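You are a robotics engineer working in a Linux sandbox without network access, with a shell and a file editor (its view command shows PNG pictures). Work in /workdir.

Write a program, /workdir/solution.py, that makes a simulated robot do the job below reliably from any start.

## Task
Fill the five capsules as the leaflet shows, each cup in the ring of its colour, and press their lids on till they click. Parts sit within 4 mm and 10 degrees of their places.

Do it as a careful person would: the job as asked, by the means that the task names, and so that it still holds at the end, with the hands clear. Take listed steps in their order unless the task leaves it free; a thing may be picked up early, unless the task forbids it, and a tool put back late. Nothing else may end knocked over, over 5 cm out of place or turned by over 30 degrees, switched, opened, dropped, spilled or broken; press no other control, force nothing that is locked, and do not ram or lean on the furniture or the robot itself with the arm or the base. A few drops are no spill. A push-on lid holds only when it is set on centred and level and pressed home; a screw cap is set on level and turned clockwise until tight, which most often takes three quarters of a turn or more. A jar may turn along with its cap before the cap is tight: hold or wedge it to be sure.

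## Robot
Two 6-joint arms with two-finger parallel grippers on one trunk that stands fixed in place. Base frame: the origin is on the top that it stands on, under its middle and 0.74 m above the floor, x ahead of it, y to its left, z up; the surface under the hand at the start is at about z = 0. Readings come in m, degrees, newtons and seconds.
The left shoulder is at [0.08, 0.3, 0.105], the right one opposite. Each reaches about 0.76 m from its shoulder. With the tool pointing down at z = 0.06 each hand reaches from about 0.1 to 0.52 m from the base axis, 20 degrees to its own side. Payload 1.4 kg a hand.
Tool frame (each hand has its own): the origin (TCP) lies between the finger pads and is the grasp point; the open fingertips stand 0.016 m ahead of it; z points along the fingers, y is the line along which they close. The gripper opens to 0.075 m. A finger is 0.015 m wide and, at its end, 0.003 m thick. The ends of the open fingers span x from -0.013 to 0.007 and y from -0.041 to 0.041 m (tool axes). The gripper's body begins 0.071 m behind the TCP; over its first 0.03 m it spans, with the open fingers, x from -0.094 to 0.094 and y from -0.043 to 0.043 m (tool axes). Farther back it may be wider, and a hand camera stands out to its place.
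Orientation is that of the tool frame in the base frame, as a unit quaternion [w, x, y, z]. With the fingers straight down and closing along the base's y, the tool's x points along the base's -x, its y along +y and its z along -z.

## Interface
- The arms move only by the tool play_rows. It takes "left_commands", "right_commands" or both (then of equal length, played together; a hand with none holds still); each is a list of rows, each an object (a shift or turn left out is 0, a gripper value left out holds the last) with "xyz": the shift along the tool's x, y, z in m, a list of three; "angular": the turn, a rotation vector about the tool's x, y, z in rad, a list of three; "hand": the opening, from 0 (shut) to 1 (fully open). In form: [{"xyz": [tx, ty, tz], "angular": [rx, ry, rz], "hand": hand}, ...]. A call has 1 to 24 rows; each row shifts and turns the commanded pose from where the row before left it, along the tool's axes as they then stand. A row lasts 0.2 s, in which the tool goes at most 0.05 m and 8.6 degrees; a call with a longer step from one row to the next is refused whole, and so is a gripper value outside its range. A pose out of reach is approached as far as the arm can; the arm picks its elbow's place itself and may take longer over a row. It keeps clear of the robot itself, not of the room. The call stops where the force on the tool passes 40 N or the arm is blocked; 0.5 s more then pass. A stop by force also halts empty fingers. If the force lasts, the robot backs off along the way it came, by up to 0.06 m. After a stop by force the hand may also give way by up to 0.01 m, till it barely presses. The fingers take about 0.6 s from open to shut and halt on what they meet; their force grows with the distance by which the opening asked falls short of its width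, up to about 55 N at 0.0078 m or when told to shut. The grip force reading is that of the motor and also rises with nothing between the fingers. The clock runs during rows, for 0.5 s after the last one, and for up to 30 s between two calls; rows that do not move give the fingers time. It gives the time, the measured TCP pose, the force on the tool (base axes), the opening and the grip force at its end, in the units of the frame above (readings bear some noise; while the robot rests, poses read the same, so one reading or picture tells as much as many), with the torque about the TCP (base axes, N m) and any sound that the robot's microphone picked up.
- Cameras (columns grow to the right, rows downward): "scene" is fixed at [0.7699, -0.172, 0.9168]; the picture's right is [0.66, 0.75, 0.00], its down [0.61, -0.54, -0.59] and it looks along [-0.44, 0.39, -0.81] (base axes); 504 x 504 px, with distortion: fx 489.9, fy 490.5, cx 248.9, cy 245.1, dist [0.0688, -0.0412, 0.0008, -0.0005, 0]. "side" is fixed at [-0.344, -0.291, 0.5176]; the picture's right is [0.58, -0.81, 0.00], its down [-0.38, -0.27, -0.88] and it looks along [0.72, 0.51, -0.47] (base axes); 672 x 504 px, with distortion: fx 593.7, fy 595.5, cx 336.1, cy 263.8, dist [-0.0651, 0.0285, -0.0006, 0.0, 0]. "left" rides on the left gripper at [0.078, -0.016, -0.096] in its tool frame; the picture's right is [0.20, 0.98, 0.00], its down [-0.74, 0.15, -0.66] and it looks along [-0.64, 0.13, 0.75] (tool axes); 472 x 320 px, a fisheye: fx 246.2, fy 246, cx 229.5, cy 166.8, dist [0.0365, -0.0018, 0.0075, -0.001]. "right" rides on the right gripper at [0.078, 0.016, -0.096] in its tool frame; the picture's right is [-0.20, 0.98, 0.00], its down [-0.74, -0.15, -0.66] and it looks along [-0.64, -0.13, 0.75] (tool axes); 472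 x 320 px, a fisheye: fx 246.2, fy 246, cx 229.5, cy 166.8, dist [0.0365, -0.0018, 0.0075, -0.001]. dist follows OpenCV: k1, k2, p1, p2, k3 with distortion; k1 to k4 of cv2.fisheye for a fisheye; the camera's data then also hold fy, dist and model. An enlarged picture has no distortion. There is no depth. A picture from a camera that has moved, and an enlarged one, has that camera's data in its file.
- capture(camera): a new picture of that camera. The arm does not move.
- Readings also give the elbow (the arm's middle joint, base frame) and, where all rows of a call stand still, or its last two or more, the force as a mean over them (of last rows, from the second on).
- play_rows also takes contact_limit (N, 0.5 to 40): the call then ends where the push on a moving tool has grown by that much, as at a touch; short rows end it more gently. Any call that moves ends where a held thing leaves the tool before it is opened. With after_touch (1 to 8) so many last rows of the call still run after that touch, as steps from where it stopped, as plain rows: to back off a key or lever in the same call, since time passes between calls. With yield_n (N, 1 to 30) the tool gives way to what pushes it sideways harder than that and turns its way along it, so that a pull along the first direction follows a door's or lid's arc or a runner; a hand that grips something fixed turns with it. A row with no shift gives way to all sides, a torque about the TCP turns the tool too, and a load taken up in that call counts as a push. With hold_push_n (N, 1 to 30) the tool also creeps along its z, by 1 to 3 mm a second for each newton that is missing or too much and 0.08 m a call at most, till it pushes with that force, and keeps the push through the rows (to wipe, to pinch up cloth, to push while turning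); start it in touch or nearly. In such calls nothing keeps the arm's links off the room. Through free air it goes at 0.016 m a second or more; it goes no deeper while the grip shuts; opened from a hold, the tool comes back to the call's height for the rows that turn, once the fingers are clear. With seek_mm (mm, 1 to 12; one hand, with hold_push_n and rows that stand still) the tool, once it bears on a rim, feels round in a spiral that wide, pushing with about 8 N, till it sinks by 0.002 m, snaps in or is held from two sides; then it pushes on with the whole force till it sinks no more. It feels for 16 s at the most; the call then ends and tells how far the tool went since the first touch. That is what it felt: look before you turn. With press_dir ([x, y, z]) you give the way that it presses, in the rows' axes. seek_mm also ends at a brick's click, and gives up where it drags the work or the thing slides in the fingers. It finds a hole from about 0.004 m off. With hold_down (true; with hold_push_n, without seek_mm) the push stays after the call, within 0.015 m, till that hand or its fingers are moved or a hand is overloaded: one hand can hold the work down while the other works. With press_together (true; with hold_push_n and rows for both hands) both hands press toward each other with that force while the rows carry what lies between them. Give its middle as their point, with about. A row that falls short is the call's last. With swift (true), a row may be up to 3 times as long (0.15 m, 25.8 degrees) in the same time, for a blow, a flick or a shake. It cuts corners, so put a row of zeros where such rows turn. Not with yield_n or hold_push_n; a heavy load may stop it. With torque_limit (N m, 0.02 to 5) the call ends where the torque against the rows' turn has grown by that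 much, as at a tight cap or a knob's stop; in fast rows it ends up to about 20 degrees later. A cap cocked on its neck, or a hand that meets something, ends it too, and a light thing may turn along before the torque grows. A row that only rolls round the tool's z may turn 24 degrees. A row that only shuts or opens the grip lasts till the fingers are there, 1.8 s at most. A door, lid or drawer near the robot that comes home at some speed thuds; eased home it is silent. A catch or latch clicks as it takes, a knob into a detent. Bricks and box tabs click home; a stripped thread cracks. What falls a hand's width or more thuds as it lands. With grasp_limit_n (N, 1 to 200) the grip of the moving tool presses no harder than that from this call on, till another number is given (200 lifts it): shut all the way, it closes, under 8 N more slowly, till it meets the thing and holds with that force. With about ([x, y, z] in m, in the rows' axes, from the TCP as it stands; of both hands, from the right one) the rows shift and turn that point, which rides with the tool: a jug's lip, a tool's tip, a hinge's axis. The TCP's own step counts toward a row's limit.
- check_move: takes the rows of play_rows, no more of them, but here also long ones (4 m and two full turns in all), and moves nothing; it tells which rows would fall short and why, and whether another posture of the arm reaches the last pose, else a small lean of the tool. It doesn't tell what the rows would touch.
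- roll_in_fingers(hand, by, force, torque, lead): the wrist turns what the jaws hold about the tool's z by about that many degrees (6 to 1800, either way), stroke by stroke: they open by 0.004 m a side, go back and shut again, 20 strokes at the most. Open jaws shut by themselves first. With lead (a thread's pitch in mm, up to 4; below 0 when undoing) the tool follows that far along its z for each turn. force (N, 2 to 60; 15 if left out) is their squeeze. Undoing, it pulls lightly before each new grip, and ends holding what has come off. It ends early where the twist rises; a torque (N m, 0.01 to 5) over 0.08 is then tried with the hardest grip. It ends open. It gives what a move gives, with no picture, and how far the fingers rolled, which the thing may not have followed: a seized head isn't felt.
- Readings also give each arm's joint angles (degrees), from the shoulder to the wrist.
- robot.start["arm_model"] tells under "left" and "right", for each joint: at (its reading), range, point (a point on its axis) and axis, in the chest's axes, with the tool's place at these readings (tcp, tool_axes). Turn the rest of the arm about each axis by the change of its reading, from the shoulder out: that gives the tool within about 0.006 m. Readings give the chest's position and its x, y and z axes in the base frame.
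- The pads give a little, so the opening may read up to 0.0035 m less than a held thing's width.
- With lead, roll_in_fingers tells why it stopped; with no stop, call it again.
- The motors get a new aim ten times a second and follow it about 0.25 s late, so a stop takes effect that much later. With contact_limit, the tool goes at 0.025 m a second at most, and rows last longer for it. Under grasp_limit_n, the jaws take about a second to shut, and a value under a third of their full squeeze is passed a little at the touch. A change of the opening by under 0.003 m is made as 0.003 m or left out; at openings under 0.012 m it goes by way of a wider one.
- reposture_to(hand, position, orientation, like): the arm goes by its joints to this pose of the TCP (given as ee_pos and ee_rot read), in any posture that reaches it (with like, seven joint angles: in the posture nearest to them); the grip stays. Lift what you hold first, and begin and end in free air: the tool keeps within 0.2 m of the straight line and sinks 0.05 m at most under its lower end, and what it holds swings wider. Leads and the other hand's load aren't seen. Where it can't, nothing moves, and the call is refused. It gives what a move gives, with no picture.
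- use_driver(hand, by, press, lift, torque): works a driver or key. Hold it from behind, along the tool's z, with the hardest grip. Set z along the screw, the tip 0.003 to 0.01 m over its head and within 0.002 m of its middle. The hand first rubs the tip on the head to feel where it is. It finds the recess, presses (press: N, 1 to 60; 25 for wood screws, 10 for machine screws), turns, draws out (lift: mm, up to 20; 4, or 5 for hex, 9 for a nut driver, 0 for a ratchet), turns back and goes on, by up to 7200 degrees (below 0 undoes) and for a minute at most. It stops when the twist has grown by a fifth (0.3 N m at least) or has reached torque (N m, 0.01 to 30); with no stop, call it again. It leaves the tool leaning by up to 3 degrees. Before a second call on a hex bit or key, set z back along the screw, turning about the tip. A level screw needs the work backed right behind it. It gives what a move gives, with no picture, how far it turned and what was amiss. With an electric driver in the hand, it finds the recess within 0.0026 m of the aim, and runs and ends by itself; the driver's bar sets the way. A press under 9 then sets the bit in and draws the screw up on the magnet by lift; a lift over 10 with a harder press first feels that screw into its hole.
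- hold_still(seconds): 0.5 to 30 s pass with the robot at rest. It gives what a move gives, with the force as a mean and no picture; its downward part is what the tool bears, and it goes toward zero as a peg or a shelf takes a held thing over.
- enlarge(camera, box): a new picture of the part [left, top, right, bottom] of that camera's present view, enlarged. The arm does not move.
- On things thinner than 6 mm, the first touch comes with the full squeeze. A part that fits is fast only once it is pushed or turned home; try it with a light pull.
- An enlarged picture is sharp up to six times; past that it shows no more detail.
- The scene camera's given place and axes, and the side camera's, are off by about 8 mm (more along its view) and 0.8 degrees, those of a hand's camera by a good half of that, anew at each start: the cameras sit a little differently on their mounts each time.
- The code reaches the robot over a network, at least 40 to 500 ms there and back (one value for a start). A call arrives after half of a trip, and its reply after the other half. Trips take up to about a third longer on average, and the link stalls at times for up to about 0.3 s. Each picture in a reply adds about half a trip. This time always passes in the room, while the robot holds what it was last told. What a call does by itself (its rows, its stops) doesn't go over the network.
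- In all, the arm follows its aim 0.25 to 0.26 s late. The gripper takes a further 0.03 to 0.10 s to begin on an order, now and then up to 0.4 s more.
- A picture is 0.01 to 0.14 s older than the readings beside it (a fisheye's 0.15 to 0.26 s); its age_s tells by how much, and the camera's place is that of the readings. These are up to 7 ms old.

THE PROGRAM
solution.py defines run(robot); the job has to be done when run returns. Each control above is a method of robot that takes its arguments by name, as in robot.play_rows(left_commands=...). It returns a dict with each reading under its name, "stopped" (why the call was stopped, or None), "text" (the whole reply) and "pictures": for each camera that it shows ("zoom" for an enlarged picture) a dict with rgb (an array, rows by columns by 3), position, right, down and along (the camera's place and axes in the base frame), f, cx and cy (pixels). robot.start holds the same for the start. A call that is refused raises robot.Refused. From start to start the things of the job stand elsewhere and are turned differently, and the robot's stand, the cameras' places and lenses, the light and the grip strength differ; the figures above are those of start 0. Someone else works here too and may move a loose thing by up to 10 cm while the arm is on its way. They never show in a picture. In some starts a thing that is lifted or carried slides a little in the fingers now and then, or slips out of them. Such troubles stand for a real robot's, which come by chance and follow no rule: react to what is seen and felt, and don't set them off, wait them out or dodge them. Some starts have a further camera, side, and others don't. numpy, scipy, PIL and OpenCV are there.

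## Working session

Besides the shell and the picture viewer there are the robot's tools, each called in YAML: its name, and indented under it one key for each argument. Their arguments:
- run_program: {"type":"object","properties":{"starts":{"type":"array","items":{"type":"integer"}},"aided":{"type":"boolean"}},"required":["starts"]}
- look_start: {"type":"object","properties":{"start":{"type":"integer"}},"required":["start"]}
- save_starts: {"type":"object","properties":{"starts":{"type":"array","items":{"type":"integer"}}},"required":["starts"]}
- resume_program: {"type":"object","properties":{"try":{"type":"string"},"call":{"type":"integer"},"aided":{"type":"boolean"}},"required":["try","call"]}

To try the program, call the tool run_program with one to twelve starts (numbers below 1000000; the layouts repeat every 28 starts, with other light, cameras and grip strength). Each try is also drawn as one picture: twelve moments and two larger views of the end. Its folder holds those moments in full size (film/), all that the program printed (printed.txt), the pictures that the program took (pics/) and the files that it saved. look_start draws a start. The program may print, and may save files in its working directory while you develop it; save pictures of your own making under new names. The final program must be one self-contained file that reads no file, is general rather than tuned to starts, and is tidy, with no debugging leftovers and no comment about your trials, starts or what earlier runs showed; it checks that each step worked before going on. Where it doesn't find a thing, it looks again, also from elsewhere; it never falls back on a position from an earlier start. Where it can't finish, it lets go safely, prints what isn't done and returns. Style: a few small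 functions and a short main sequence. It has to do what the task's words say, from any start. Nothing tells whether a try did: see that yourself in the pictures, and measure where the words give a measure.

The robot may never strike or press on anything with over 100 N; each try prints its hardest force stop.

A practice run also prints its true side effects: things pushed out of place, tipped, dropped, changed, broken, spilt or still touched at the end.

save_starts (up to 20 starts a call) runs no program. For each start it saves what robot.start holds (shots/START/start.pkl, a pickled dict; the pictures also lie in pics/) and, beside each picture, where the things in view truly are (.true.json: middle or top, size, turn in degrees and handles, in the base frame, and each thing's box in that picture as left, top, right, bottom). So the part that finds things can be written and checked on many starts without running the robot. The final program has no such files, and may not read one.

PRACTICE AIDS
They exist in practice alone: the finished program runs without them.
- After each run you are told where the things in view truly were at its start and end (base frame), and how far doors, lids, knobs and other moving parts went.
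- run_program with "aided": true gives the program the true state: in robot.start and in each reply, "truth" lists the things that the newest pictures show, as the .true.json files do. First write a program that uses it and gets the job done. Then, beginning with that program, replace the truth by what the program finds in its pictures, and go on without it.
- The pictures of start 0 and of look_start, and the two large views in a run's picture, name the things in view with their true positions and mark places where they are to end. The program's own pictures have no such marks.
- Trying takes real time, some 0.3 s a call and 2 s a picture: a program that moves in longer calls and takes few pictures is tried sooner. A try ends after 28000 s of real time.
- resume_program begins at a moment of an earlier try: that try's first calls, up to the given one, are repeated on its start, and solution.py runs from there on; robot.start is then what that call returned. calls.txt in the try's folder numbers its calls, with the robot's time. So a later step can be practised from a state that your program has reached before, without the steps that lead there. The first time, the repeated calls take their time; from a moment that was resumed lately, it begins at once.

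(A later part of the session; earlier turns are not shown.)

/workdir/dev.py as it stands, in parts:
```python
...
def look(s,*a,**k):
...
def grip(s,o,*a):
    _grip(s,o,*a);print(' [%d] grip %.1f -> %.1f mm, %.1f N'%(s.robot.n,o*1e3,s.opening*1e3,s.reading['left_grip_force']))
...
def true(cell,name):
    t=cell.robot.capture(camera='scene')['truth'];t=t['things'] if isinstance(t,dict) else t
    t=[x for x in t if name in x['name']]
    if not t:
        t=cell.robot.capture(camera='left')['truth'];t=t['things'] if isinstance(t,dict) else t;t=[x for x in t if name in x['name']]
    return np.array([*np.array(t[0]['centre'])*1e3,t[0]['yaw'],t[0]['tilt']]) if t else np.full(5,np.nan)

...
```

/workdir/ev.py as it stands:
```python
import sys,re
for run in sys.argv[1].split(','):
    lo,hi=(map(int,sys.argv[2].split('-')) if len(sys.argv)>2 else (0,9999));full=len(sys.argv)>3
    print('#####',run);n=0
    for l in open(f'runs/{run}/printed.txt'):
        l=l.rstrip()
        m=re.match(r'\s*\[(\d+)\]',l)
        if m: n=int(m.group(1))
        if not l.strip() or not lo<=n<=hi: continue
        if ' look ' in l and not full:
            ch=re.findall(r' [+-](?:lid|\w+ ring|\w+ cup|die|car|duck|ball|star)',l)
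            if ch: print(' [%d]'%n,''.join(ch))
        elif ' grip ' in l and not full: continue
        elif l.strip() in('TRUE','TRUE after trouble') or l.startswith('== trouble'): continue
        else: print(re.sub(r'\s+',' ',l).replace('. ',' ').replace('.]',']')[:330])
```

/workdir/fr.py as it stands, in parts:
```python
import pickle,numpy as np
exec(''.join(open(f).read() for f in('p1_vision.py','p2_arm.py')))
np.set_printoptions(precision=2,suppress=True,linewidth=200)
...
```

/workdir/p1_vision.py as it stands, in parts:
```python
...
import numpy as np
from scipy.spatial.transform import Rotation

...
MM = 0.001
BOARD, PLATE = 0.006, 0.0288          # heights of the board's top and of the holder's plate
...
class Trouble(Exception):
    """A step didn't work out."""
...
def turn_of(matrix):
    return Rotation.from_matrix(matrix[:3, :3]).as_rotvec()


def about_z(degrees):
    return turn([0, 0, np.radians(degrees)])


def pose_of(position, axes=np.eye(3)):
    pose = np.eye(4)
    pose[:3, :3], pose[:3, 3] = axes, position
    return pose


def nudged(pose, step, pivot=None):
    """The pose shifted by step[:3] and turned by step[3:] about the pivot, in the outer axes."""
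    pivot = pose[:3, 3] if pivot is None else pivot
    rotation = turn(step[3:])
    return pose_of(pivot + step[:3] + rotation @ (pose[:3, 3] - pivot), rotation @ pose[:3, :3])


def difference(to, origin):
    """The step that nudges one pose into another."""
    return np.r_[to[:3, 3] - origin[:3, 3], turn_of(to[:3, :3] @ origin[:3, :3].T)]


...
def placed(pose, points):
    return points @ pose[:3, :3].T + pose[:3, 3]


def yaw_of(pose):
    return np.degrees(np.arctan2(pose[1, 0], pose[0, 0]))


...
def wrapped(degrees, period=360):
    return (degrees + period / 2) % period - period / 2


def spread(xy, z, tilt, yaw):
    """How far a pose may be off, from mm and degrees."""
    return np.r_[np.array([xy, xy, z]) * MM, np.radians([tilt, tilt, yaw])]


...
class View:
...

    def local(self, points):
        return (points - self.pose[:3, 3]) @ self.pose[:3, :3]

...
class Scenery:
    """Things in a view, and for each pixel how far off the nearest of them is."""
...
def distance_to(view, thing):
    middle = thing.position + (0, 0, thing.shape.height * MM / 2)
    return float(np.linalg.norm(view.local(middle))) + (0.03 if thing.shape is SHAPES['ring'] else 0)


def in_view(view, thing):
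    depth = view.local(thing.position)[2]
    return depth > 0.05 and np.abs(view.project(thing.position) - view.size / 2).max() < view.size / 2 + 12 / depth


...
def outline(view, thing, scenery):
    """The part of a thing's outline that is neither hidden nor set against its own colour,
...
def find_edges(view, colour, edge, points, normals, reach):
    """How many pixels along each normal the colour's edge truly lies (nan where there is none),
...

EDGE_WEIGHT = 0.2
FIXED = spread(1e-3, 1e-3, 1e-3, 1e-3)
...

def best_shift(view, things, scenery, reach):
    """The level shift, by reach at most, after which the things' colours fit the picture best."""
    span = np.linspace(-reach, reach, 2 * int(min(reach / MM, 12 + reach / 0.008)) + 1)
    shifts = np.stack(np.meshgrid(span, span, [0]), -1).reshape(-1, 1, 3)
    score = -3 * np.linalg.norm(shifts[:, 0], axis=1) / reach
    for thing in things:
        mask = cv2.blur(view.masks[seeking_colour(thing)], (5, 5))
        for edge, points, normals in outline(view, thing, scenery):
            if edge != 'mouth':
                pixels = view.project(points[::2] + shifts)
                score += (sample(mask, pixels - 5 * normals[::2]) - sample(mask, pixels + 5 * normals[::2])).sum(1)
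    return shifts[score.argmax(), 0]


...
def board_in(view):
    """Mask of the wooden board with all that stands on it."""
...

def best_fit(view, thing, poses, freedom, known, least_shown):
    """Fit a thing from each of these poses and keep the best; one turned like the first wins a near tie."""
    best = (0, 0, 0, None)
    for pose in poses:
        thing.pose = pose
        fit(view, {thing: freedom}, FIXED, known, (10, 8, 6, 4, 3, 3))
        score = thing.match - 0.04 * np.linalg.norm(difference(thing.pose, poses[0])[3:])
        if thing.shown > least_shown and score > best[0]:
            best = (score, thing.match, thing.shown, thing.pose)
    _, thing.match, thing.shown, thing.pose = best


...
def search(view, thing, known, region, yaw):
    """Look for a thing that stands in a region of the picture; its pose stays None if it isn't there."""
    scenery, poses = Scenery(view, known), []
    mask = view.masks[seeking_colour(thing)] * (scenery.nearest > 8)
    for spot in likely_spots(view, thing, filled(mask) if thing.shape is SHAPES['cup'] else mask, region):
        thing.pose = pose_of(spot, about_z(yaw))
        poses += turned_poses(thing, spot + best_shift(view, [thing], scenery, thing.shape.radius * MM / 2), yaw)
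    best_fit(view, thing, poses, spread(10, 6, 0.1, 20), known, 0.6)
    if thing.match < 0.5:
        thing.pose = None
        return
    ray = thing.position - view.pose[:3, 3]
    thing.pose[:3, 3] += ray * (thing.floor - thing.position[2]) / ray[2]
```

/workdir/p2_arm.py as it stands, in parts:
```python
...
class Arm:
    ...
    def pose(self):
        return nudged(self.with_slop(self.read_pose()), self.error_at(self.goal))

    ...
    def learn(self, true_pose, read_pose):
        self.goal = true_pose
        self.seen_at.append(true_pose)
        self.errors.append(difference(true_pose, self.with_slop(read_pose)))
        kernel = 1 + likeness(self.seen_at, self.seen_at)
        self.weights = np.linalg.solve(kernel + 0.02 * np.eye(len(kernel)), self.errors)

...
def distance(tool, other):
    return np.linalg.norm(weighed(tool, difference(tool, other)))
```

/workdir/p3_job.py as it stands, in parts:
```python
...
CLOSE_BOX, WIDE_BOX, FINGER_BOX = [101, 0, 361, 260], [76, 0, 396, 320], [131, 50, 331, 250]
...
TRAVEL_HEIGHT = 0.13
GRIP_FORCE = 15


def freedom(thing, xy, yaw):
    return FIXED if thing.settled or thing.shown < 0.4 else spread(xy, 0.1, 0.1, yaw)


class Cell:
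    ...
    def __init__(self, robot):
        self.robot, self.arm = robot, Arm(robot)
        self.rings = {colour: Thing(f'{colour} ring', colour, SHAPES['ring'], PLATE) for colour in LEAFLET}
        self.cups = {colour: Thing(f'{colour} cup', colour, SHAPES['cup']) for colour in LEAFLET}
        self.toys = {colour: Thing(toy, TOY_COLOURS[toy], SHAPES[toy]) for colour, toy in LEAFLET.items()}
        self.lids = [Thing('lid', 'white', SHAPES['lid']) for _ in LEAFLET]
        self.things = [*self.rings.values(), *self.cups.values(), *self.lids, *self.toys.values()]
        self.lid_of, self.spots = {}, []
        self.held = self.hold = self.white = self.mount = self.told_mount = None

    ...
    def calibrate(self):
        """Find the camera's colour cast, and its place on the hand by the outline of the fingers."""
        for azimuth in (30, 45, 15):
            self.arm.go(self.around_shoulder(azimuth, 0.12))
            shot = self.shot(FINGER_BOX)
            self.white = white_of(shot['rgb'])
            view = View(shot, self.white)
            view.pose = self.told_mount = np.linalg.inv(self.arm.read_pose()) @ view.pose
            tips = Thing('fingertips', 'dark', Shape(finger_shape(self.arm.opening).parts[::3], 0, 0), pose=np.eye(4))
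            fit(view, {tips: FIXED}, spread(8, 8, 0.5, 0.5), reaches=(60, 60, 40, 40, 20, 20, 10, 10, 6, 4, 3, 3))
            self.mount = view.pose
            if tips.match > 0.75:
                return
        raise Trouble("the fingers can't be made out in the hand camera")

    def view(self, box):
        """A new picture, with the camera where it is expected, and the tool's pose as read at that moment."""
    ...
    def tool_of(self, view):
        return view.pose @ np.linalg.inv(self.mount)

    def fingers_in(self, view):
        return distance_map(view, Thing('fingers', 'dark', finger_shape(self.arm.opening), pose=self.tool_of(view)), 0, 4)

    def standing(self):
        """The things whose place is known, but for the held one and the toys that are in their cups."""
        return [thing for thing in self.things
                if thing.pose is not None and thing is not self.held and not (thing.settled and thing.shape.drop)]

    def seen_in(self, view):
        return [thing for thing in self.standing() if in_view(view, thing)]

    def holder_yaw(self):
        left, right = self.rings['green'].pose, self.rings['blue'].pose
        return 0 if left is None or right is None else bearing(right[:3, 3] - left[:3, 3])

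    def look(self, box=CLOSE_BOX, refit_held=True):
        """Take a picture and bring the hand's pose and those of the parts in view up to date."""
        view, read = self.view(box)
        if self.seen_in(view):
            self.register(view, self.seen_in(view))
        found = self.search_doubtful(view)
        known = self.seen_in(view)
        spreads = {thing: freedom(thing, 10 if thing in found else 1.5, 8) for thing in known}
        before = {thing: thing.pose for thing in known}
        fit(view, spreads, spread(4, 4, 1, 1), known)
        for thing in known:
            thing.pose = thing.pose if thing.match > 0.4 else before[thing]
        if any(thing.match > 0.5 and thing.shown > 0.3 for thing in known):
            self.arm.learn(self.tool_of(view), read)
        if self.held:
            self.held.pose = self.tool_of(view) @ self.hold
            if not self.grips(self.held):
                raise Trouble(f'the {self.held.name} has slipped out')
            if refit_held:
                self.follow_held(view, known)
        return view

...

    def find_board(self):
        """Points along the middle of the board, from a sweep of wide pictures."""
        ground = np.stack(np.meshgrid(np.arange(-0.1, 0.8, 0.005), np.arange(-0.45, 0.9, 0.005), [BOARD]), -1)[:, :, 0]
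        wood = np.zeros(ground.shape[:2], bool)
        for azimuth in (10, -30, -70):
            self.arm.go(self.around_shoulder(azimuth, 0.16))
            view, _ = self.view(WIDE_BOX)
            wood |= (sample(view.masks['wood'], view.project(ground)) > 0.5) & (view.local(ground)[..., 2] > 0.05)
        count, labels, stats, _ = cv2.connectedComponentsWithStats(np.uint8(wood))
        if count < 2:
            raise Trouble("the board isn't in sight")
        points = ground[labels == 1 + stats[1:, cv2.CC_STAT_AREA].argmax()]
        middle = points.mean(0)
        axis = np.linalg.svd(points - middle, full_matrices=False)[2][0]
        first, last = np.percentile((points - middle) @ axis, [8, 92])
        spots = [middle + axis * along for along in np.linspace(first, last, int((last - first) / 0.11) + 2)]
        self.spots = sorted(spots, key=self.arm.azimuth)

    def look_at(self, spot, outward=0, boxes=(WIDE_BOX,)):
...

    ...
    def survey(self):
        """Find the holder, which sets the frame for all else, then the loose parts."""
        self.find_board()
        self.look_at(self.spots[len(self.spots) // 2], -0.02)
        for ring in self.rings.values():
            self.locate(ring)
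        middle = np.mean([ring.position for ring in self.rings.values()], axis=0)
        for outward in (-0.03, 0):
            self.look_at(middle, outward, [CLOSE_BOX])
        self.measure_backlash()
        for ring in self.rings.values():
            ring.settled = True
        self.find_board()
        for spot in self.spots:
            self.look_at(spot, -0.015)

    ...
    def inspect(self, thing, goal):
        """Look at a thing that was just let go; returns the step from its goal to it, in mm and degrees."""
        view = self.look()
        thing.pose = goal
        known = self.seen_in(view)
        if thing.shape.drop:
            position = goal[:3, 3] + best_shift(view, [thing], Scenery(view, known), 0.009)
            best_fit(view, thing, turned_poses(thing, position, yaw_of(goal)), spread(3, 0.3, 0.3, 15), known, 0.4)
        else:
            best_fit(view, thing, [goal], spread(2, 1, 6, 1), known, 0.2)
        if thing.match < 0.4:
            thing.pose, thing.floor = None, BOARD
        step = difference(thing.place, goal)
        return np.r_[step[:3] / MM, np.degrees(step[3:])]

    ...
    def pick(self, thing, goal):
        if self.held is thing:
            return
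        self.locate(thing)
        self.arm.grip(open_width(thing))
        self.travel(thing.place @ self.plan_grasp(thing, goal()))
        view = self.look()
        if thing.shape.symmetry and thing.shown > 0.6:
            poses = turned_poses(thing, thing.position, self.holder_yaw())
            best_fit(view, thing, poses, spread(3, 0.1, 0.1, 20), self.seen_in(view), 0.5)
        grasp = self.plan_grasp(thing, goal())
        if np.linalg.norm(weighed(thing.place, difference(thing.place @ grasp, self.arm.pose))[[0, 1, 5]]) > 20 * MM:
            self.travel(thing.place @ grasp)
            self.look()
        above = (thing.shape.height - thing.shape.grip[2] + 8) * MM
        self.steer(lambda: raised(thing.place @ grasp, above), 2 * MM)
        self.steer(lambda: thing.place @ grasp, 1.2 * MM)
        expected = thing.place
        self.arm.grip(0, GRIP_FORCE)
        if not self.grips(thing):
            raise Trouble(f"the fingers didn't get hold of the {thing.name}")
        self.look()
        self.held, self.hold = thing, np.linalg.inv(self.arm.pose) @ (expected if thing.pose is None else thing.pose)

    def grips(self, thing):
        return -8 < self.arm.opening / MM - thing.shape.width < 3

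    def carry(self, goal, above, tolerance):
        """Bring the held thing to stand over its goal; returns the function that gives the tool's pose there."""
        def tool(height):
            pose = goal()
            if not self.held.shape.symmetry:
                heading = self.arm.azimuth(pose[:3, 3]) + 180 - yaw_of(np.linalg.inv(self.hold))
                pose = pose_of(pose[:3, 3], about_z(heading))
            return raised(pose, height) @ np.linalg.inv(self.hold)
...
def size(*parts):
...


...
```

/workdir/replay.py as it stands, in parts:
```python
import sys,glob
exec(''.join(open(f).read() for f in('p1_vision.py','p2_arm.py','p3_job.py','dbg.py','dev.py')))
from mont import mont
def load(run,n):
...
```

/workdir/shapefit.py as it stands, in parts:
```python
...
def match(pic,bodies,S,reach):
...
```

View /workdir/start0/pics/000_scene.png

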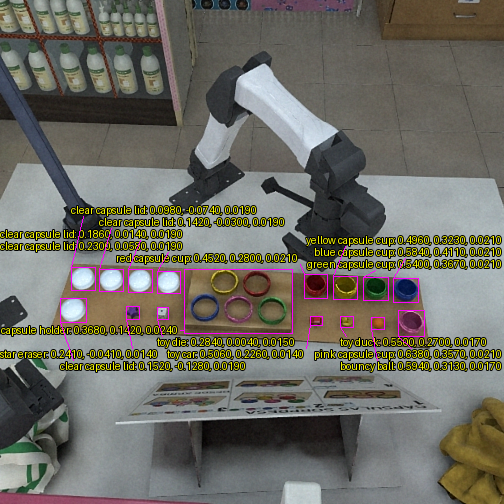

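```bash
cd /workdir; ls start0 start0/pics shots/1 shots/1/pics 2>/dev/null | head -40; python3 - <<'E'
import json,glob
f=glob.glob('shots/1/**/*scene*.true.json',recursive=True)[0]
d=json.load(open(f));d=d['things'] if isinstance(d,dict) else d
for x in d: print({k:v for k,v in x.items() if k!='box'})
E
```

```text
shots/1:
pics
start.pkl

shots/1/pics:
000_left.json
000_left.png
000_left.true.json
000_right.json
000_right.png
000_right.true.json
000_scene.json
000_scene.png
000_scene.true.json
000_side.json
000_side.png
000_side.true.json

start0:
pics

start0/pics:
000_left.json
000_left.png
000_right.json
000_right.png
000_scene.json
000_scene.png
000_side.json
000_side.png
{'name': 'capsule holder', 'centre': [0.368, 0.141, 0.024], 'size': [0.215, 0.135, 0.035], 'yaw': -135.0, 'tilt': 0, 'foot_top_z': [0.006, 0.041]}
{'name': 'green capsule cup', 'centre': [0.54, 0.367, 0.021], 'size': [0.048, 0.048, 0.029], 'yaw': -135.0, 'tilt': 0, 'foot_top_z': [0.006, 0.035]}
{'name': 'toy duck', 'centre': [0.549, 0.269, 0.017], 'size': [0.023, 0.018, 0.022], 'yaw': -135.0, 'tilt': 0, 'foot_top_z': [0.006, 0.028]}
{'name': 'pink capsule cup', 'centre': [0.637, 0.357, 0.021], 'size': [0.048, 0.048, 0.029], 'yaw': -135.0, 'tilt': 0, 'foot_top_z': [0.006, 0.035]}
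{'name': 'toy die', 'centre': [0.284, 0.004, 0.015], 'size': [0.018, 0.018, 0.018], 'yaw': -135.0, 'tilt': 0, 'foot_top_z': [0.006, 0.024]}
{'name': 'blue capsule cup', 'centre': [0.583, 0.411, 0.021], 'size': [0.048, 0.048, 0.029], 'yaw': -135.0, 'tilt': 0, 'foot_top_z': [0.006, 0.035]}
{'name': 'toy car', 'centre': [0.506, 0.226, 0.014], 'size': [0.025, 0.015, 0.016], 'yaw': -135.0, 'tilt': 0, 'foot_top_z': [0.006, 0.022]}
{'name': 'red capsule cup', 'centre': [0.452, 0.279, 0.021], 'size': [0.048, 0.048, 0.029], 'yaw': -135.0, 'tilt': 0, 'foot_top_z': [0.006, 0.035]}
{'name': 'star eraser', 'centre': [0.241, -0.041, 0.014], 'size': [0.026, 0.024, 0.015], 'yaw': -135.0, 'tilt': 0, 'foot_top_z': [0.006, 0.021]}
{'name': 'yellow capsule cup', 'centre': [0.496, 0.323, 0.021], 'size': [0.048, 0.048, 0.029], 'yaw': -135.0, 'tilt': 0, 'foot_top_z': [0.006, 0.035]}
{'name': 'bouncy ball', 'centre': [0.593, 0.313, 0.017], 'size': [0.024, 0.024, 0.023], 'yaw': -135.0, 'tilt': 0, 'foot_top_z': [0.006, 0.029]}
{'name': 'clear capsule lid', 'centre': [0.152, -0.128, 0.019], 'size': [0.049, 0.049, 0.026], 'yaw': -135.0, 'tilt': 0, 'foot_top_z': [0.006, 0.032]}
{'name': 'clear capsule lid', 'centre': [0.23, 0.057, 0.019], 'size': [0.049, 0.049, 0.026], 'yaw': -135.0, 'tilt': 0, 'foot_top_z': [0.006, 0.032]}
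{'name': 'clear capsule lid', 'centre': [0.186, 0.013, 0.019], 'size': [0.049, 0.049, 0.026], 'yaw': -135.0, 'tilt': 0, 'foot_top_z': [0.006, 0.032]}
{'name': 'clear capsule lid', 'centre': [0.142, -0.03, 0.019], 'size': [0.049, 0.049, 0.026], 'yaw': -135.0, 'tilt': 0, 'foot_top_z': [0.006, 0.032]}
{'name': 'clear capsule lid', 'centre': [0.098, -0.074, 0.019], 'size': [0.049, 0.049, 0.026], 'yaw': -135.0, 'tilt': 0, 'foot_top_z': [0.006, 0.032]}
```

```bash
cd /workdir; grep -h MAP runs/029*/printed.txt | sed 's/ ring//g; s/ cup/C/g; s/  */ /g; s/\[ /[/g' | cut -c1-520
```

```text
MAP yaw -130.7 pink [-0. 32.]; blue [67.9 32. ]; green [-67.9 32. ]; yellow [34. -29.8]; red [-33.8 -29.8]; pinkC [-347.2 40.1]; blueC [-346.5 -37.2]; greenC [-283.6 -37.4]; yellowC [-219.9 -37.9]; redC [-157.7 -38. ]; lid [362.1 9.5]; lid [299.8 -67.2]; lid [363.3 -66.3]; lid [237.7 -68.6]; lid [176.5 -69.7]; die [156.9 38.7] 3; car [-158. 37.9] -0; duck [-219.8 39.1] -1; ball [-283.9 39. ]; star [218.9 38.6] -0
MAP yaw -140.7 pink [0. 32.]; blue [67.8 32. ]; green [-68. 32.]; yellow [34.1 -29.8]; red [-33.6 -30. ]; pinkC [-350.1 39.9]; blueC [-348.6 -38.9]; greenC [-283.7 -39.2]; yellowC [-220.7 -39. ]; redC [-157.3 -38.8]; lid [156.9 -38. ]; lid [281.1 -38.5]; lid [218.9 -38.3]; lid [344. 37.7]; lid ?; die [157.2 38.7] -0; car [-158. 38.3] 1; duck [-221. 38.6] -3; ball [-284.8 38.9]; star [219.4 38.2] 1
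MAP yaw -132.9 pink [0. 32.]; blue [67.9 32. ]; green [-68.3 32. ]; yellow [34. -29.9]; red [-34. -30.]; pinkC [-347.4 40.6]; blueC [-347. -36.9]; greenC [-283.7 -37.5]; yellowC [-220.2 -38. ]; redC [-157.4 -38.1]; lid [341.9 -52. ]; lid [219. -40.2]; lid [346. 24.6]; lid [280.4 -49.1]; lid [156.8 -39.5]; die [158.1 36.7] -5; car [-158. 38.5] 0; duck [-220.4 39.4] -3; ball [-283.6 39.5]; star [220.4 36.2] -1
MAP yaw -135.0 pink [0. 32.]; blue [67.9 32.1]; green [-68.2 32.1]; yellow [34.1 -29.8]; red [-33.7 -29.9]; pinkC [-348.9 40.6]; blueC [-348.2 -37.3]; greenC [-284.2 -37.5]; yellowC [-220.4 -38.2]; redC [-157.3 -38. ]; lid [338.4 40.3]; lid [338.4 -35.8]; lid [276.3 -35.6]; lid [218.1 -37. ]; lid [156.4 -37.1]; die [156.1 39.4] 1; car [-158.1 38.5] 1; duck [-221.1 39.7] -1; ball [-284.6 39.6]; star [218. 39.] -0
MAP yaw -135.1 pink [0. 32.]; blue [67.9 31.8]; green [-68.2 31.8]; yellow [33.9 -30.1]; red [-33.9 -30.2]; pinkC [-346.8 39. ]; blueC [-346.8 -37.8]; greenC [-283.7 -38.1]; yellowC [-219.8 -38.4]; redC [-157.2 -38.4]; lid [157.1 -38.2]; lid [344.6 37.5]; lid [219.2 -38.6]; lid [343.8 -39. ]; lid [281.6 -38.8]; die [157.5 38.3] -1; car [-157.8 37.8] 1; duck [-219.5 37.8] 4; ball [-283.6 38. ]; star [219.8 38.3] 0
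MAP yaw -133.9 pink [0. 32.]; blue [67.9 32.1]; green [-68.3 32.1]; yellow [33.9 -29.8]; red [-34. -29.9]; pinkC [-348.5 40.4]; blueC [-347.6 -37.3]; greenC [-284.1 -37.6]; yellowC [-220.1 -38.1]; redC [-157.4 -38.2]; lid [364.4 33.7]; lid [364.9 -42.9]; lid [239.5 -45.2]; lid [302.1 -43.9]; lid [219.3 -37.3]; die [156.6 38.4] -2; car [-157.9 38.3] -1; duck [-221.5 39.1] -3; ball [-284.6 39.2]; star [219.2 38.9] 0
MAP yaw -136.4 pink [0. 32.]; blue [68. 31.9]; green [-68.1 31.9]; yellow [34. -30.]; red [-33.8 -30. ]; pinkC [-350.9 41.3]; blueC [-349.4 -37. ]; greenC [-285.3 -37.2]; yellowC [-220.5 -38.2]; redC [-157.3 -38.3]; lid [344.8 50. ]; lid [345.5 -27.7]; lid [282.8 -29.1]; lid [157.5 -36.6]; lid [219.6 -36. ]; die [157.1 39.6] -1; car [-158.1 38.9] -0; duck [21.7 -0.5] 21; ball [-286.1 40. ]; star [219.4 40.5] 0
MAP yaw -130.1 pink [-0. 32.]; blue [67.9 32. ]; green [-68.1 32. ]; yellow [34. -30.]; red [-33.8 -30.1]; pinkC [-348.2 39.4]; blueC [-347.1 -38.1]; greenC [-283.9 -38. ]; yellowC [-219.7 -38.4]; redC [-157.5 -38.3]; lid [289.6 -71.1]; lid [351.5 5. ]; lid [219.2 -37.4]; lid [352.3 -69.8]; lid [281. -36.]; die [156.9 39.1] -1; car [-158.4 37.8] -1; duck [-220.4 38.8] -3; ball [-284.6 38.4]; star [219.3 39. ] -0
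```

```bash
cd /workdir; python3 ev.py 029_start23 226-400 full | cut -c1-170 | head -90
```

```text
##### 029_start23
 [227] look 0.1s miss [-0 2.3 -3.9 -0.1 -0 0.4] jump [-0 -3.1 1.6 0.1 0.5 -0.2]
 [229] look 0.1s miss [ 0.5 1 2 -1.2 -0.6 -0.4] jump [-0.4 0.3 -0.2 0.4 0.2 -0 ]
 [233] look 0.3s miss [ 0.5 -1.3 1.7 -0.4 -0.2 -0.1] jump [-0.4 0.6 -0.5 0.4 0.1 -0.2]
 [237] look 0.1s miss [ 0.4 0.5 1.3 -0.3 -0.2 1.3] jump [-0.5 -0.8 0.3 -0 0.1 -0 ]
 [238] grip 0.0 -> 10.6 mm, 22.1 N
 [239] look 0.1s miss [-0.6 0.9 -1.4 0.3 0.2 0.7] jump [ 0.8 -0.2 -0.1 -0.3 -0.1 -0.7]
 [242] look 0.3s miss [ 0.2 1.1 -2.2 -2.4 -0.9 0.3] jump [ 1.1 -2.6 1.2 2.2 0.9 -0.3] hold [ 1.1 0.8 30.6 0.7 -2.9] m0.79 ball?0.36
 [245] look 0.3s miss [-0.2 -3.2 0.4 -0.2 0.4 0.2] jump [-0.2 3.2 -1.3 -0.1 -0.5 0.5] hold [ 1.2 0.9 30.7 -0.6 -0.3] m0.59
 [247] look 0.2s miss [-0.2 -0.2 0.7 0.7 0.8 -1.2] jump [ 0.1 -0.1 -0 -0.1 -0 0.1] hold [ 1.2 0.8 30.7 -0.8 0.5] m0.69
 [249] look 0.3s miss [-0.4 -1.1 -0.5 0.1 -0.2 0.2] jump [ 0.1 0.9 -0.2 -0.3 -0 -0.1] hold [ 1.2 0.8 30.7 0.1 0.2] m0.69
 release duck est [ 0.1 1.1 8.6 -0.2 0.1 -0.1] true ['[437 166 52] y-137 t1']
 [250] grip 0.0 -> 10.6 mm, 21.5 N
 [251] grip 0.0 -> 10.6 mm, 21.6 N
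 [252] grip 0.0 -> 10.6 mm, 21.7 N
 [253] grip 14.1 -> 13.6 mm, 0.1 N
 [255] grip 8.6 -> 9.4 mm, 0.1 N
 [258] look 0.2s miss [-2.3 0.4 -2.2 0 -1.6 -0.4] jump [ 2.9 -0.6 2.9 -0.2 1.3 0.3]
 inspect duck [-3.4 -2.6 -0 -0 0 -0.5] m0.72 s1.00
the duck is 4.3 mm and -1 degrees off
 TRUE toy duck [434 164 42] y-137 t0
== put_toy green True: call 259, t=368
 [260] grip 29.0 -> 29.3 mm, 0.1 N
 [263] look 0.2s miss [-4.1 0.4 -1.2 -1.1 0.4 0 ] jump [ 4.4 0.1 -1 1.4 -0.3 0.3]
 [265] look 0.2s miss [-1.7 -2.1 1.1 -0.1 0.2 -0.3] jump [ 2.3 2 -1.6 -0.3 -0.1 0.3]
 [267] look 0.2s miss [ 0.4 -0.6 1 0.5 -0.3 0.3] jump [ 0.4 0.2 0.1 -0.1 -0.1 0 ]
 [269] look 0.2s miss [-0.9 0.9 0 -0 -0.1 0.1] jump [ 0.3 -0.1 -0.2 0.1 0.1 0.1]
 [270] grip 0.0 -> 17.5 mm, 12.4 N
 [271] look 0.1s miss [-0.6 -0.7 0.2 0 -0.1 -0 ] jump [-0.3 -0.2 -0.1 0.1 -0 0 ]
 [274] look 0.4s miss [ 0.7 -0 0.9 -0.8 -0.8 -0.5] jump [ 0.8 -1 0.3 0.5 0.6 0.6] hold [ 5.8 -0.8 26.9 0.8 -0.8] m0.22
 [276] look 0.4s miss [ 0.7 0.4 -0.2 -0.1 -0.5 0.1] jump [-0.4 -0.3 0.3 0.1 0.3 0 ] hold [ 6.1 0 27 0.5 -0.2] m0.74
 [278] look 0.3s miss [-0.7 0.2 -1 0 -0 -0.1] jump [ 0.2 0.4 -0.2 0.1 -0 0.2] hold [ 6.1 0 27 0.1 -0.1] m0.74
 release die est [ 0.1 -0.6 10.8 0.1 0.1 0.1] true ['[389 119 50] y-135 t1']
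 [279] grip 0.0 -> 17.8 mm, 5.7 N
 [280] grip 0.0 -> 17.8 mm, 5.6 N
 [281] grip 0.0 -> 17.8 mm, 4.7 N
 [282] grip 21.3 -> 21.8 mm, 0.1 N
 [284] grip 16.8 -> 17.8 mm, 0.0 N
 [287] look 0.3s miss [-0.7 2.7 -1 -0.8 -0.3 0 ] jump [ 0.6 -2.4 -0.5 1.1 0.4 0.3]
the die isn't where it was
 TRUE toy die [389 118 40] y-135 t0
== put_toy pink True: call 288, t=407
 [289] grip 26.0 -> 25.8 mm, 0.1 N
 [292] look 0.1s miss [ 2.4 -0.5 -1.1 -0.5 -0 1.3] jump [-2.4 -0.1 -0.3 0.5 -0.2 -1.2]
 [294] look 0.1s miss [-1.6 -2.7 1.7 -0.8 -0.9 0.3] jump [ 1.6 3 -1.2 0.9 0.8 -0.2]
 [296] look 0.1s miss [-1.4 0.1 1.2 0.2 -0.3 -0.2] jump [-0.3 0 0.1 -0.1 -0.1 -0.1]
 [301] look 0.2s miss [0.4 1.5 1.3 1.1 0.2 0.9] jump [-0.5 -1.5 0.5 -0.9 -0.6 0.1]
 [305] look 0.1s miss [ 0.2 -0.6 1.1 0.6 0.9 2.2] jump [ 0 0.3 -0.2 0 -0.1 -0.1]
 [306] grip 0.0 -> 14.3 mm, 12.9 N
 [307] look 0.1s miss [-0.4 0.4 0.1 -0 0.1 -0 ] jump [0 0 0 0 0 0]
 [310] look 0.3s miss [ 1 -2.2 -2.9 0.7 0.4 1.1] jump [-0.8 3.1 0.8 -0.4 0.1 -1.5] hold [ 3.5 1.5 24.6 -0.6 0.6] m0.57
 [313] look 0.3s miss [-0.2 0.9 -0.4 -0.2 -0.3 1.1] jump [-0.1 -0.8 0.2 -0 0.1 0 ] hold [ 3.4 0.7 24.8 0.4 -0.2] m0.78
 [316] look 0.3s miss [ 0.2 -0.2 -0.3 -0.4 -0.6 0 ] jump [ 0.5 0.7 -0.1 -0.1 0.1 0 ] hold [ 3.4 0.5 24.8 0.7 -0.3] m0.52
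 [318] look 0.3s miss [-1 -0.8 0.3 -0.7 0.4 -0.2] jump [-0.1 0.4 -0.6 0.6 -0.2 -0.1] hold [ 3.4 0.5 24.8 -0.4 -0.6] m0.52
 [320] look 0.3s miss [-0.3 0.1 0.3 -0.5 0.3 -0.2] jump [-0.3 -0.1 -0.3 0.1 -0 -0 ] hold [ 3.4 0.5 24.8 -0.3 -0.4] m0.52
 release car est [ 0.4 0.5 9.7 0.4 -0.3 0.2] true ['[341 71 51] y-134 t1']
 [321] grip 0.0 -> 14.6 mm, 7.0 N
 [322] grip 0.0 -> 14.6 mm, 6.1 N
 [323] grip 0.0 -> 14.6 mm, 5.3 N
 [324] grip 18.1 -> 17.5 mm, 0.0 N
 [326] grip 12.5 -> 12.6 mm, 0.1 N
 [329] look 0.3s miss [-2.5 -0.5 -2.1 0.4 -1 -0.4] jump [ 1.4 0.3 0.4 -0.4 1.2 -0 ]
the car isn't where it was
 TRUE blue cup [341 71 43] y-174 t0; toy car [342 71 39] y-134 t0
== put_toy blue True: call 330, t=467
 [331] grip 36.0 -> 35.6 mm, 0.1 N
 [334] look 0.1s miss [-6.8 -6.8 1.2 1 -0.4 1.1] jump [ 8.4 6.2 -1.5 -0.8 0.5 -0.8] lid?0.09
 [336] look 0.1s miss [-1.4 0.9 0.6 -0.4 -0.4 0.1] jump [ 0.6 -0.5 -0.7 0.4 0.4 -0.1]
 [339] look 0.2s miss [ 0.4 0.6 0.6 -0.4 0.1 0.1] jump [-0.8 -0.6 0.2 0.2 -0.4 -0.2]
 [340] grip 0.0 -> 23.8 mm, 12.1 N
 [341] look 0.1s miss [-2.3 -2.3 -0.4 0.1 0.5 -1.9] jump [ 2 2 0.3 -0 -0.5 2.1]
 [344] look 0.5s miss [ 0.9 -0.4 -0.3 0.7 -0.3 -0 ] jump [-0.6 -1 0.9 -0.8 -0.2 -0.2] hold [ 3.4 -1.3 23.9 0.3 0.7] m0.66
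 [346] look 0.3s miss [ 0 1.5 0.3 -0.3 0 -0.1] jump [-0.8 -1 -0.5 0.2 -0.1 -0.1] hold [ 3.6 -1 24 -0.1 -0.1] m0.78
 [348] look 0.3s miss [-0.1 -0.4 0.3 0.1 0.3 -0.3] jump [ 0 0.2 -0.3 -0.1 -0.1 0.2] hold [ 3.6 -1 24 -0.2 0 ] m0.78
 release star est [-0.5 -0.2 20.9 -0 -0.2 0.3] true ['[370 186 59] y-135 t1']
 [349] grip 0.0 -> 23.9 mm, 6.1 N
 [350] grip 0.0 -> 23.9 mm, 6.3 N
 [351] grip 0.0 -> 24.0 mm, 5.2 N
 [352] grip 27.5 -> 28.0 mm, 0.0 N
 [354] grip 23.0 -> 24.0 mm, 0.0 N
 [357] look 0.3s miss [-2.8 0.8 -3.5 -1 -0.6 0 ] jump [ 2.5 -0.4 1.6 1 1.2 0 ]
 inspect star [ 1.1 0.2 -0 0 -0 -0 ] m0.62 s1.00
 TRUE red cup [369 187 43] y-166 t0; star eraser [370 186 39] y-135 t0
== put_toy red True: call 358, t=508
 [359] grip 35.0 -> 35.0 mm, 0.1 N
 [362] look 0.1s miss [-2 -2 -4.7 0.1 0.6 -0 ] jump [ 1 0.5 -0.3 -0 0.1 0 ]
 [364] look 0.1s miss [ 0.5 1.6 -0.4 0.1 -0.1 0.1] jump [-0.7 -1 0.1 0 0 -0.1]
 [370] look 0.1s miss [ 0.6 -1.5 1.9 -0.2 -0.3 -0.1] jump [ 0.1 1.2 0.3 -0 0 0 ]
 [374] look 0.1s miss [ 0.1 -0.4 2 0.4 -0.1 -0.7] jump [ 0.2 0.3 -0.5 0 0 0.1]
 [375] grip 0.0 -> 22.7 mm, 11.1 N
```

```bash
cd /workdir; for f in p1_vision p2_arm p3_job dev main; do cp $f.py old/${f}_c.py; done
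python3 - <<'E'
import re
s=open('p1_vision.py').read()
s=s.replace("""    return Rotation.from_matrix(matrix[:3, :3]).as_rotvec()
""","""    return Rotation.from_matrix(matrix[:3, :3]).as_rotvec()
""")
s=s.replace('''def spread(xy, z, tilt, yaw):
    """How far a pose may be off, from mm and degrees."""
    return np.r_[np.array([xy, xy, z]) * MM, np.radians([tilt, tilt, yaw])]
''','''def doubt_of(shift, angle, axes=np.eye(3)):
    """The covariance of a pose that may be off by so many mm along these axes and degrees about them."""
    root = block_diag(axes * shift * MM, axes * np.radians(angle))
    return root @ root.T
''')
s=s.replace("from scipy.spatial.transform import Rotation","from scipy.linalg import block_diag\nfrom scipy.spatial.transform import Rotation")
a=s.index("EDGE_WEIGHT = 0.2");b=s.index("def best_shift")
s=s[:a]+'''EDGE_WEIGHT = 0.2       # of one point of an outline, per square pixel
SWELL = 0.15 * MM       # by which a whole outline may look too wide or too narrow
FIXED = doubt_of(1e-3, 1e-3)


def edge_terms(view, thing, scenery, reach):
    """What the edges near a thing's outline say of its pose and the camera's, as a matrix [curvature | pull]."""
    terms, counts = np.diag([0] * 12 + [SWELL ** -2, 0]), np.array([0, 0, 1e-6])
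    for edge, points, normals in outline(view, thing, scenery):
        offset, coloured = find_edges(view, thing.colour, edge, points, normals, reach)
        weight = np.nan_to_num(EDGE_WEIGHT / (1 + (4 * offset / reach) ** 2))
        local = view.local(points)
        scale = view.focal / local[:, 2:]
        slope = np.c_[normals, -(normals * local[:, :2]).sum(1) / local[:, 2]] * scale @ view.pose[:3, :3].T
        rows = np.c_[slope, np.cross(points - thing.position, slope),
                     -slope, -np.cross(points - view.pivot(), slope), scale, np.nan_to_num(offset)]
        terms += rows.T @ (rows * weight[:, None])
        counts += np.sum(np.abs(offset) < 1.3), coloured.sum(), len(points)
    thing.match, thing.cover = counts[:2] / counts[2]
    return np.delete(terms - np.outer(terms[12], terms[12]) / terms[12, 12], 12, 1)[:12]


def fit(view, things, doubt, known, reaches, shift=(0, 0, 0)):
    """Move things and camera till the outlines lie on the picture's edges, beginning with a shift of the camera.
    Doubt is the covariance of their poses, the camera's last; returns what is left of it."""
    prior, total = np.linalg.inv(doubt), np.r_[np.zeros(len(doubt) - 6), shift, 0, 0, 0]
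    view.pose = nudged(view.pose, total[-6:])
    scenery = Scenery(view, known)
    for reach in reaches:
        curvature, pull = prior.copy(), -prior @ total
        for k, thing in enumerate(things):
            if in_view(view, thing):
                slots, terms = np.r_[6 * k:6 * k + 6, -6:0], edge_terms(view, thing, scenery, reach)
                if reach > 4 or thing.match > 0.25:
                    curvature[np.ix_(slots, slots)] += terms[:, :-1]
                    pull[slots] += terms[:, -1]
        step = np.linalg.solve(curvature, pull)
        total += step
        view.pose = nudged(view.pose, step[-6:], view.pivot())
        for thing, own in zip(things, step.reshape(-1, 6)):
            thing.pose = nudged(thing.pose, own)
        if np.abs(step.reshape(-1, 6)[:, :3]).max() > 1.5 * MM:
            scenery = Scenery(view, known)
    return np.linalg.inv(curvature)


'''+s[b:]
s=s.replace('''    def local(self, points):
''','''    def pivot(self):
        return placed(self.pose, np.array([0, 0, 0.125]))

    def local(self, points):
''')
s=s.replace("def best_fit(view, thing, poses, freedom, known, least_shown):","def best_fit(view, thing, poses, doubt, known, least_shown):")
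s=s.replace("        fit(view, {thing: freedom}, FIXED, known, (10, 8, 6, 4, 3, 3))","        fit(view, [thing], block_diag(doubt, FIXED), known, (10, 8, 6, 4, 3, 3))")
s=s.replace("spread(10, 6, 0.1, 20), known, 0.6)","doubt_of((10, 10, 6), (0.1, 0.1, 20)), known, 0.6)")
open('p1_vision.py','w').write(s)
E
python3 - <<'E'
import pickle,glob,numpy as np
exec(''.join(open('/workdir/old/'+f).read() for f in('p1_vision_c.py','p2_arm_c.py','p3_job_c.py')))
np.set_printoptions(precision=2,suppress=True,linewidth=200)
# jump statistics vs. size of move
import re
rows=[]
for d in sorted(glob.glob('/workdir/runs/029*')):
    J={}
    for l in open(d+'/printed.txt'):
        m=re.match(r'\s*\[(\d+)\] look.*jump \[(.*?)\]',l)
        if m: J[int(m.group(1))]=np.array(m.group(2).split(),float)
    last=None
    for n in sorted(J):
        st,rd,shot=pickle.load(open(d+'/look%03d.pkl'%n,'rb'));g=pickle.loads(st)['arm']['goal']
        if last is not None and n>45:
            s=difference(g,last);rows.append([np.linalg.norm(s[:3])*1e3,np.degrees(np.linalg.norm(s[3:])),*J[n]])
        last=g
R=np.array(rows);d=R[:,0]+3*R[:,1]
for lo,hi in((0,.01),(.01,5),(5,15),(15,30),(30,60),(60,120),(120,250),(250,1e4)):
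    k=(d>=lo)&(d<hi);print(lo,hi,k.sum(),'p68',np.percentile(np.abs(R[k,2:]),68,axis=0),'p97',np.percentile(np.abs(R[k,2:]),97,axis=0))
E
```

```text
0 0.01 30 p68 [0.4 0.3 0.3 0.1 0.1 0.1] p97 [1.   0.81 1.14 0.53 0.21 0.1 ]
0.01 5 388 p68 [0.4 0.5 0.3 0.1 0.2 0.1] p97 [2.44 1.9  2.4  1.1  1.   1.  ]
5 15 143 p68 [0.6 0.8 0.4 0.2 0.2 0.2] p97 [2.67 3.7  1.27 1.3  1.37 0.87]
15 30 181 p68 [0.6 1.1 0.3 0.2 0.2 0.2] p97 [1.96 2.82 1.16 0.8  0.9  0.5 ]
30 60 215 p68 [1.25 1.4  0.7  0.3  0.4  0.2 ] p97 [2.37 2.96 1.66 1.16 2.1  0.56]
60 120 135 p68 [2.   1.7  0.8  0.41 0.4  0.4 ] p97 [9.6  4.29 2.19 1.5  1.59 1.3 ]
120 250 70 p68 [1.89 1.8  1.19 0.8  0.79 0.5 ] p97 [8.32 3.76 2.89 1.98 1.79 1.1 ]
250 10000.0 191 p68 [2.8 2.1 1.2 0.6 0.7 0.5] p97 [11.51  9.    3.29  1.83  2.2   1.56]
```

```bash
cd /workdir; python3 - <<'E'
s=open('p3_job.py').read()
def rep(a,b,cnt=1):
    global s
    assert s.count(a)>=1,a
    s=s.replace(a,b)
rep('''GRIP_FORCE = 15


def freedom(thing, xy, yaw):
    return FIXED if thing.settled or thing.shown < 0.4 else spread(xy, 0.1, 0.1, yaw)

''','''GRIP_FORCE = 15


def standing_doubt(shift, yaw):
    return doubt_of((shift, shift, 0.01), (0.01, 0.01, yaw))

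''')
rep('''        self.lid_of, self.spots = {}, []
''','''        self.doubt = block_diag(*[FIXED] * len(self.things), doubt_of((1, 1, 15), (5, 5, 1)))   # the camera comes last
        self.lid_of, self.spots, self.looked_from = {}, [], self.arm.pose
''')
rep('''            fit(view, {tips: FIXED}, spread(8, 8, 0.5, 0.5), reaches=(60, 60, 40, 40, 20, 20, 10, 10, 6, 4, 3, 3))
''','''            fit(view, [tips], block_diag(FIXED, doubt_of(8, 0.5)), [], (60, 60, 40, 40, 20, 20, 10, 10, 6, 4, 3, 3))
''')
a=s.index("    def look(self, box=CLOSE_BOX");b=s.index("    def find_board")
s=s[:a]+'''    def slots(self, *things):
        """The rows that things have in the covariance; None stands for the camera."""
        return np.concatenate([6 * [*self.things, None].index(thing) + np.arange(6) for thing in things])

    def loosen(self, doubt, *things):
        self.doubt[np.ix_(self.slots(*things), self.slots(*things))] += doubt

    def note(self, thing, doubt, support=None):
        """A thing has a new place: it shares the errors of its support, and has some of its own."""
        for side in (self.doubt, self.doubt.T):
            side[self.slots(thing)] = side[self.slots(support)] if support else 0
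        self.loosen(doubt, thing)

    def loosen_holder(self):
        """The holder may have slid, with all that is in it."""
        group = [thing for thing in self.standing() if thing.settled]
        offsets = [thing.position - group[0].position for thing in group]
        ways = np.vstack([[(1, 0, -y), (0, 1, x), (0, 0, 0), (0, 0, 0), (0, 0, 0), (0, 0, 1)] for x, y, _ in offsets])
        ways = ways * (1.5 * MM, 1.5 * MM, np.radians(0.7))
        self.loosen(ways @ ways.T, *group)

    def look(self, box=CLOSE_BOX, refit_held=True):
        """Take a picture and bring the hand's pose and those of the parts in view up to date."""
        view, read = self.view(box)
        moved, self.looked_from = difference(read, self.looked_from), read
        stray = 0.15 + 0.25 * np.sqrt(size(*moved[:3]) / MM + 3 * np.degrees(size(*moved[3:])))
        self.loosen(doubt_of(stray * np.array([1, 1, 0.6]), stray / 4), None)
        for thing in self.seen_in(view):
            self.loosen(standing_doubt(0.03, 0.1) if thing.settled else standing_doubt(0.1, 2), thing)
        registered = self.register(view, (2 + 3 * stray) * MM) or self.register(view, 0.04, True)
        if self.search_doubtful(view):
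            registered |= self.register(view, 2 * MM)
        if registered:
            self.arm.learn(self.tool_of(view), read)
        if self.held:
            self.held.pose = self.tool_of(view) @ self.hold
            if not self.grips(self.held):
                raise Trouble(f'the {self.held.name} has slipped out')
            if refit_held:
                self.follow_held(view)
        return view

    def register(self, view, reach, astray=False):
        """Fit the camera and the known things to a picture together, and keep that if it fits well."""
        things, seen = self.standing(), self.seen_in(view)
        if len(seen) < 1 + astray:
            return False
        block = np.ix_(*[self.slots(*things, None)] * 2)
        before, doubt = [(item, item.pose) for item in [view] + things], self.doubt[block]
        doubt[-6:, -6:] += astray * doubt_of(15, 2)
        shift = -best_shift(view, seen, Scenery(view, seen), reach)
        doubt = fit(view, things, doubt, seen, (16, 12, 8, 6, 4, 3, 3), shift)
        agreeing = [thing for thing in seen if thing.match > 0.4 and thing.shown > 0.2]
        if len(agreeing) > astray and sum(t.shown for t in agreeing) > 0.45 * sum(t.shown for t in seen):
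            self.doubt[block] = (doubt + doubt.T) / 2
            return True
        for item, pose in before:
            item.pose = pose
        return False

    def search_doubtful(self, view):
        """Search the picture for the things that are missing or don't fit it well; tells whether any was found."""
        doubtful = {thing: (thing.pose, thing.cover) for thing in self.seen_in(view)
                    if not thing.settled and thing.shown > 0.6 and thing.match < 0.45}
        for thing in doubtful:
            thing.pose = None
        found, board = False, board_in(view)
        for thing in self.things:
            if thing.pose is None and not thing.settled:
                search(view, thing, self.seen_in(view), board, self.holder_yaw())
                if thing.pose is not None:
                    self.note(thing, standing_doubt(10, 20))
                    found = True
                elif thing in doubtful and doubtful[thing][1] > 0.6:
                    thing.pose, thing.match = doubtful[thing][0], 0
                    self.loosen(standing_doubt(2, 10), thing)
            if thing.pose is not None and thing.floor == BOARD and self.under_holder(thing.position):
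                thing.pose = None
        return found

    def under_holder(self, position):
        return any(size(*(ring.position - position)[:2]) < 0.05 for ring in self.rings.values() if ring.pose is not None)

    def follow_held(self, view):
        """Refit the held thing, which may have slid down or swivelled; a picture tells little of its distance."""
        thing, tool, view.hand = self.held, self.tool_of(view), self.fingers_in(view)
        behind = [other for other in self.seen_in(view) if distance_to(view, other) > distance_to(view, thing)]
        for shift, angle, needed in (((0.1, 0.5, 1), (0.3, 0.7, 0.3), 0.45), ((1.5, 1, 5), (1, 15, 1), 0.6)):
            doubt = block_diag(doubt_of(shift, angle, about_z(yaw_of(tool))), FIXED)
            fit(view, [thing], doubt, behind, (14, 10, 6, 4, 3, 3))
            if thing.match > needed:
                self.hold = np.linalg.inv(tool) @ thing.pose
                return
            thing.pose = tool @ self.hold

'''+s[b:]
rep('''        self.find_board()
        for spot in self.spots:
            self.look_at(spot, -0.015)
''','''        self.find_board()
        nearest = int(np.argmin([size(*spot - middle) for spot in self.spots]))
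        for spot in self.spots[nearest::-1] + self.spots[nearest:]:
            self.look_at(spot, -0.015)
''')
rep("spread(3, 0.3, 0.3, 15), known, 0.4)","doubt_of((3, 3, 0.3), (0.3, 0.3, 15)), known, 0.4)")
rep("spread(2, 1, 6, 1), known, 0.2)","doubt_of((2, 2, 1), (6, 6, 1)), known, 0.2)")
rep('''            best_fit(view, thing, poses, spread(3, 0.1, 0.1, 20), self.seen_in(view), 0.5)
''','''            best_fit(view, thing, poses, standing_doubt(3, 20), self.seen_in(view), 0.5)
            self.loosen(standing_doubt(0.3, 5), thing)
''')
rep('''        expected = thing.place
        self.arm.grip(0, GRIP_FORCE)
        if not self.grips(thing):
            raise Trouble(f"the fingers didn't get hold of the {thing.name}")
        self.look()
        self.held, self.hold = thing, np.linalg.inv(self.arm.pose) @ (expected if thing.pose is None else thing.pose)
''','''        self.arm.grip(0, GRIP_FORCE)
        if not self.grips(thing):
            raise Trouble(f"the fingers didn't get hold of the {thing.name}")
        self.take(thing)

    def take(self, thing):
        """The fingers have shut on a thing, which squares and centres it; see how they hold it before it is lifted."""
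        heading = yaw_of(self.arm.pose)
        turned = wrapped(heading - yaw_of(thing.place), 360 / len(thing.shape.headings))
        thing.pose = expected = pose_of(thing.position, about_z(yaw_of(thing.place) + turned))
        self.note(thing, doubt_of((0.5, 1.5, 0.01), (0.01, 0.01, 1), about_z(heading)), thing)
        self.look()
        if thing.pose is None or distance(thing.pose, expected) > 4 * MM:
            thing.pose = expected
        self.held, self.hold = thing, np.linalg.inv(self.arm.pose) @ thing.pose
''')
open('p3_job.py','w').write(s)
E
grep -n "spread" p1_vision.py p3_job.py
```

```text
p1_vision.py:286:    """Evenly spread points round one piece, and their normals in the picture, which point away from its colour."""
```

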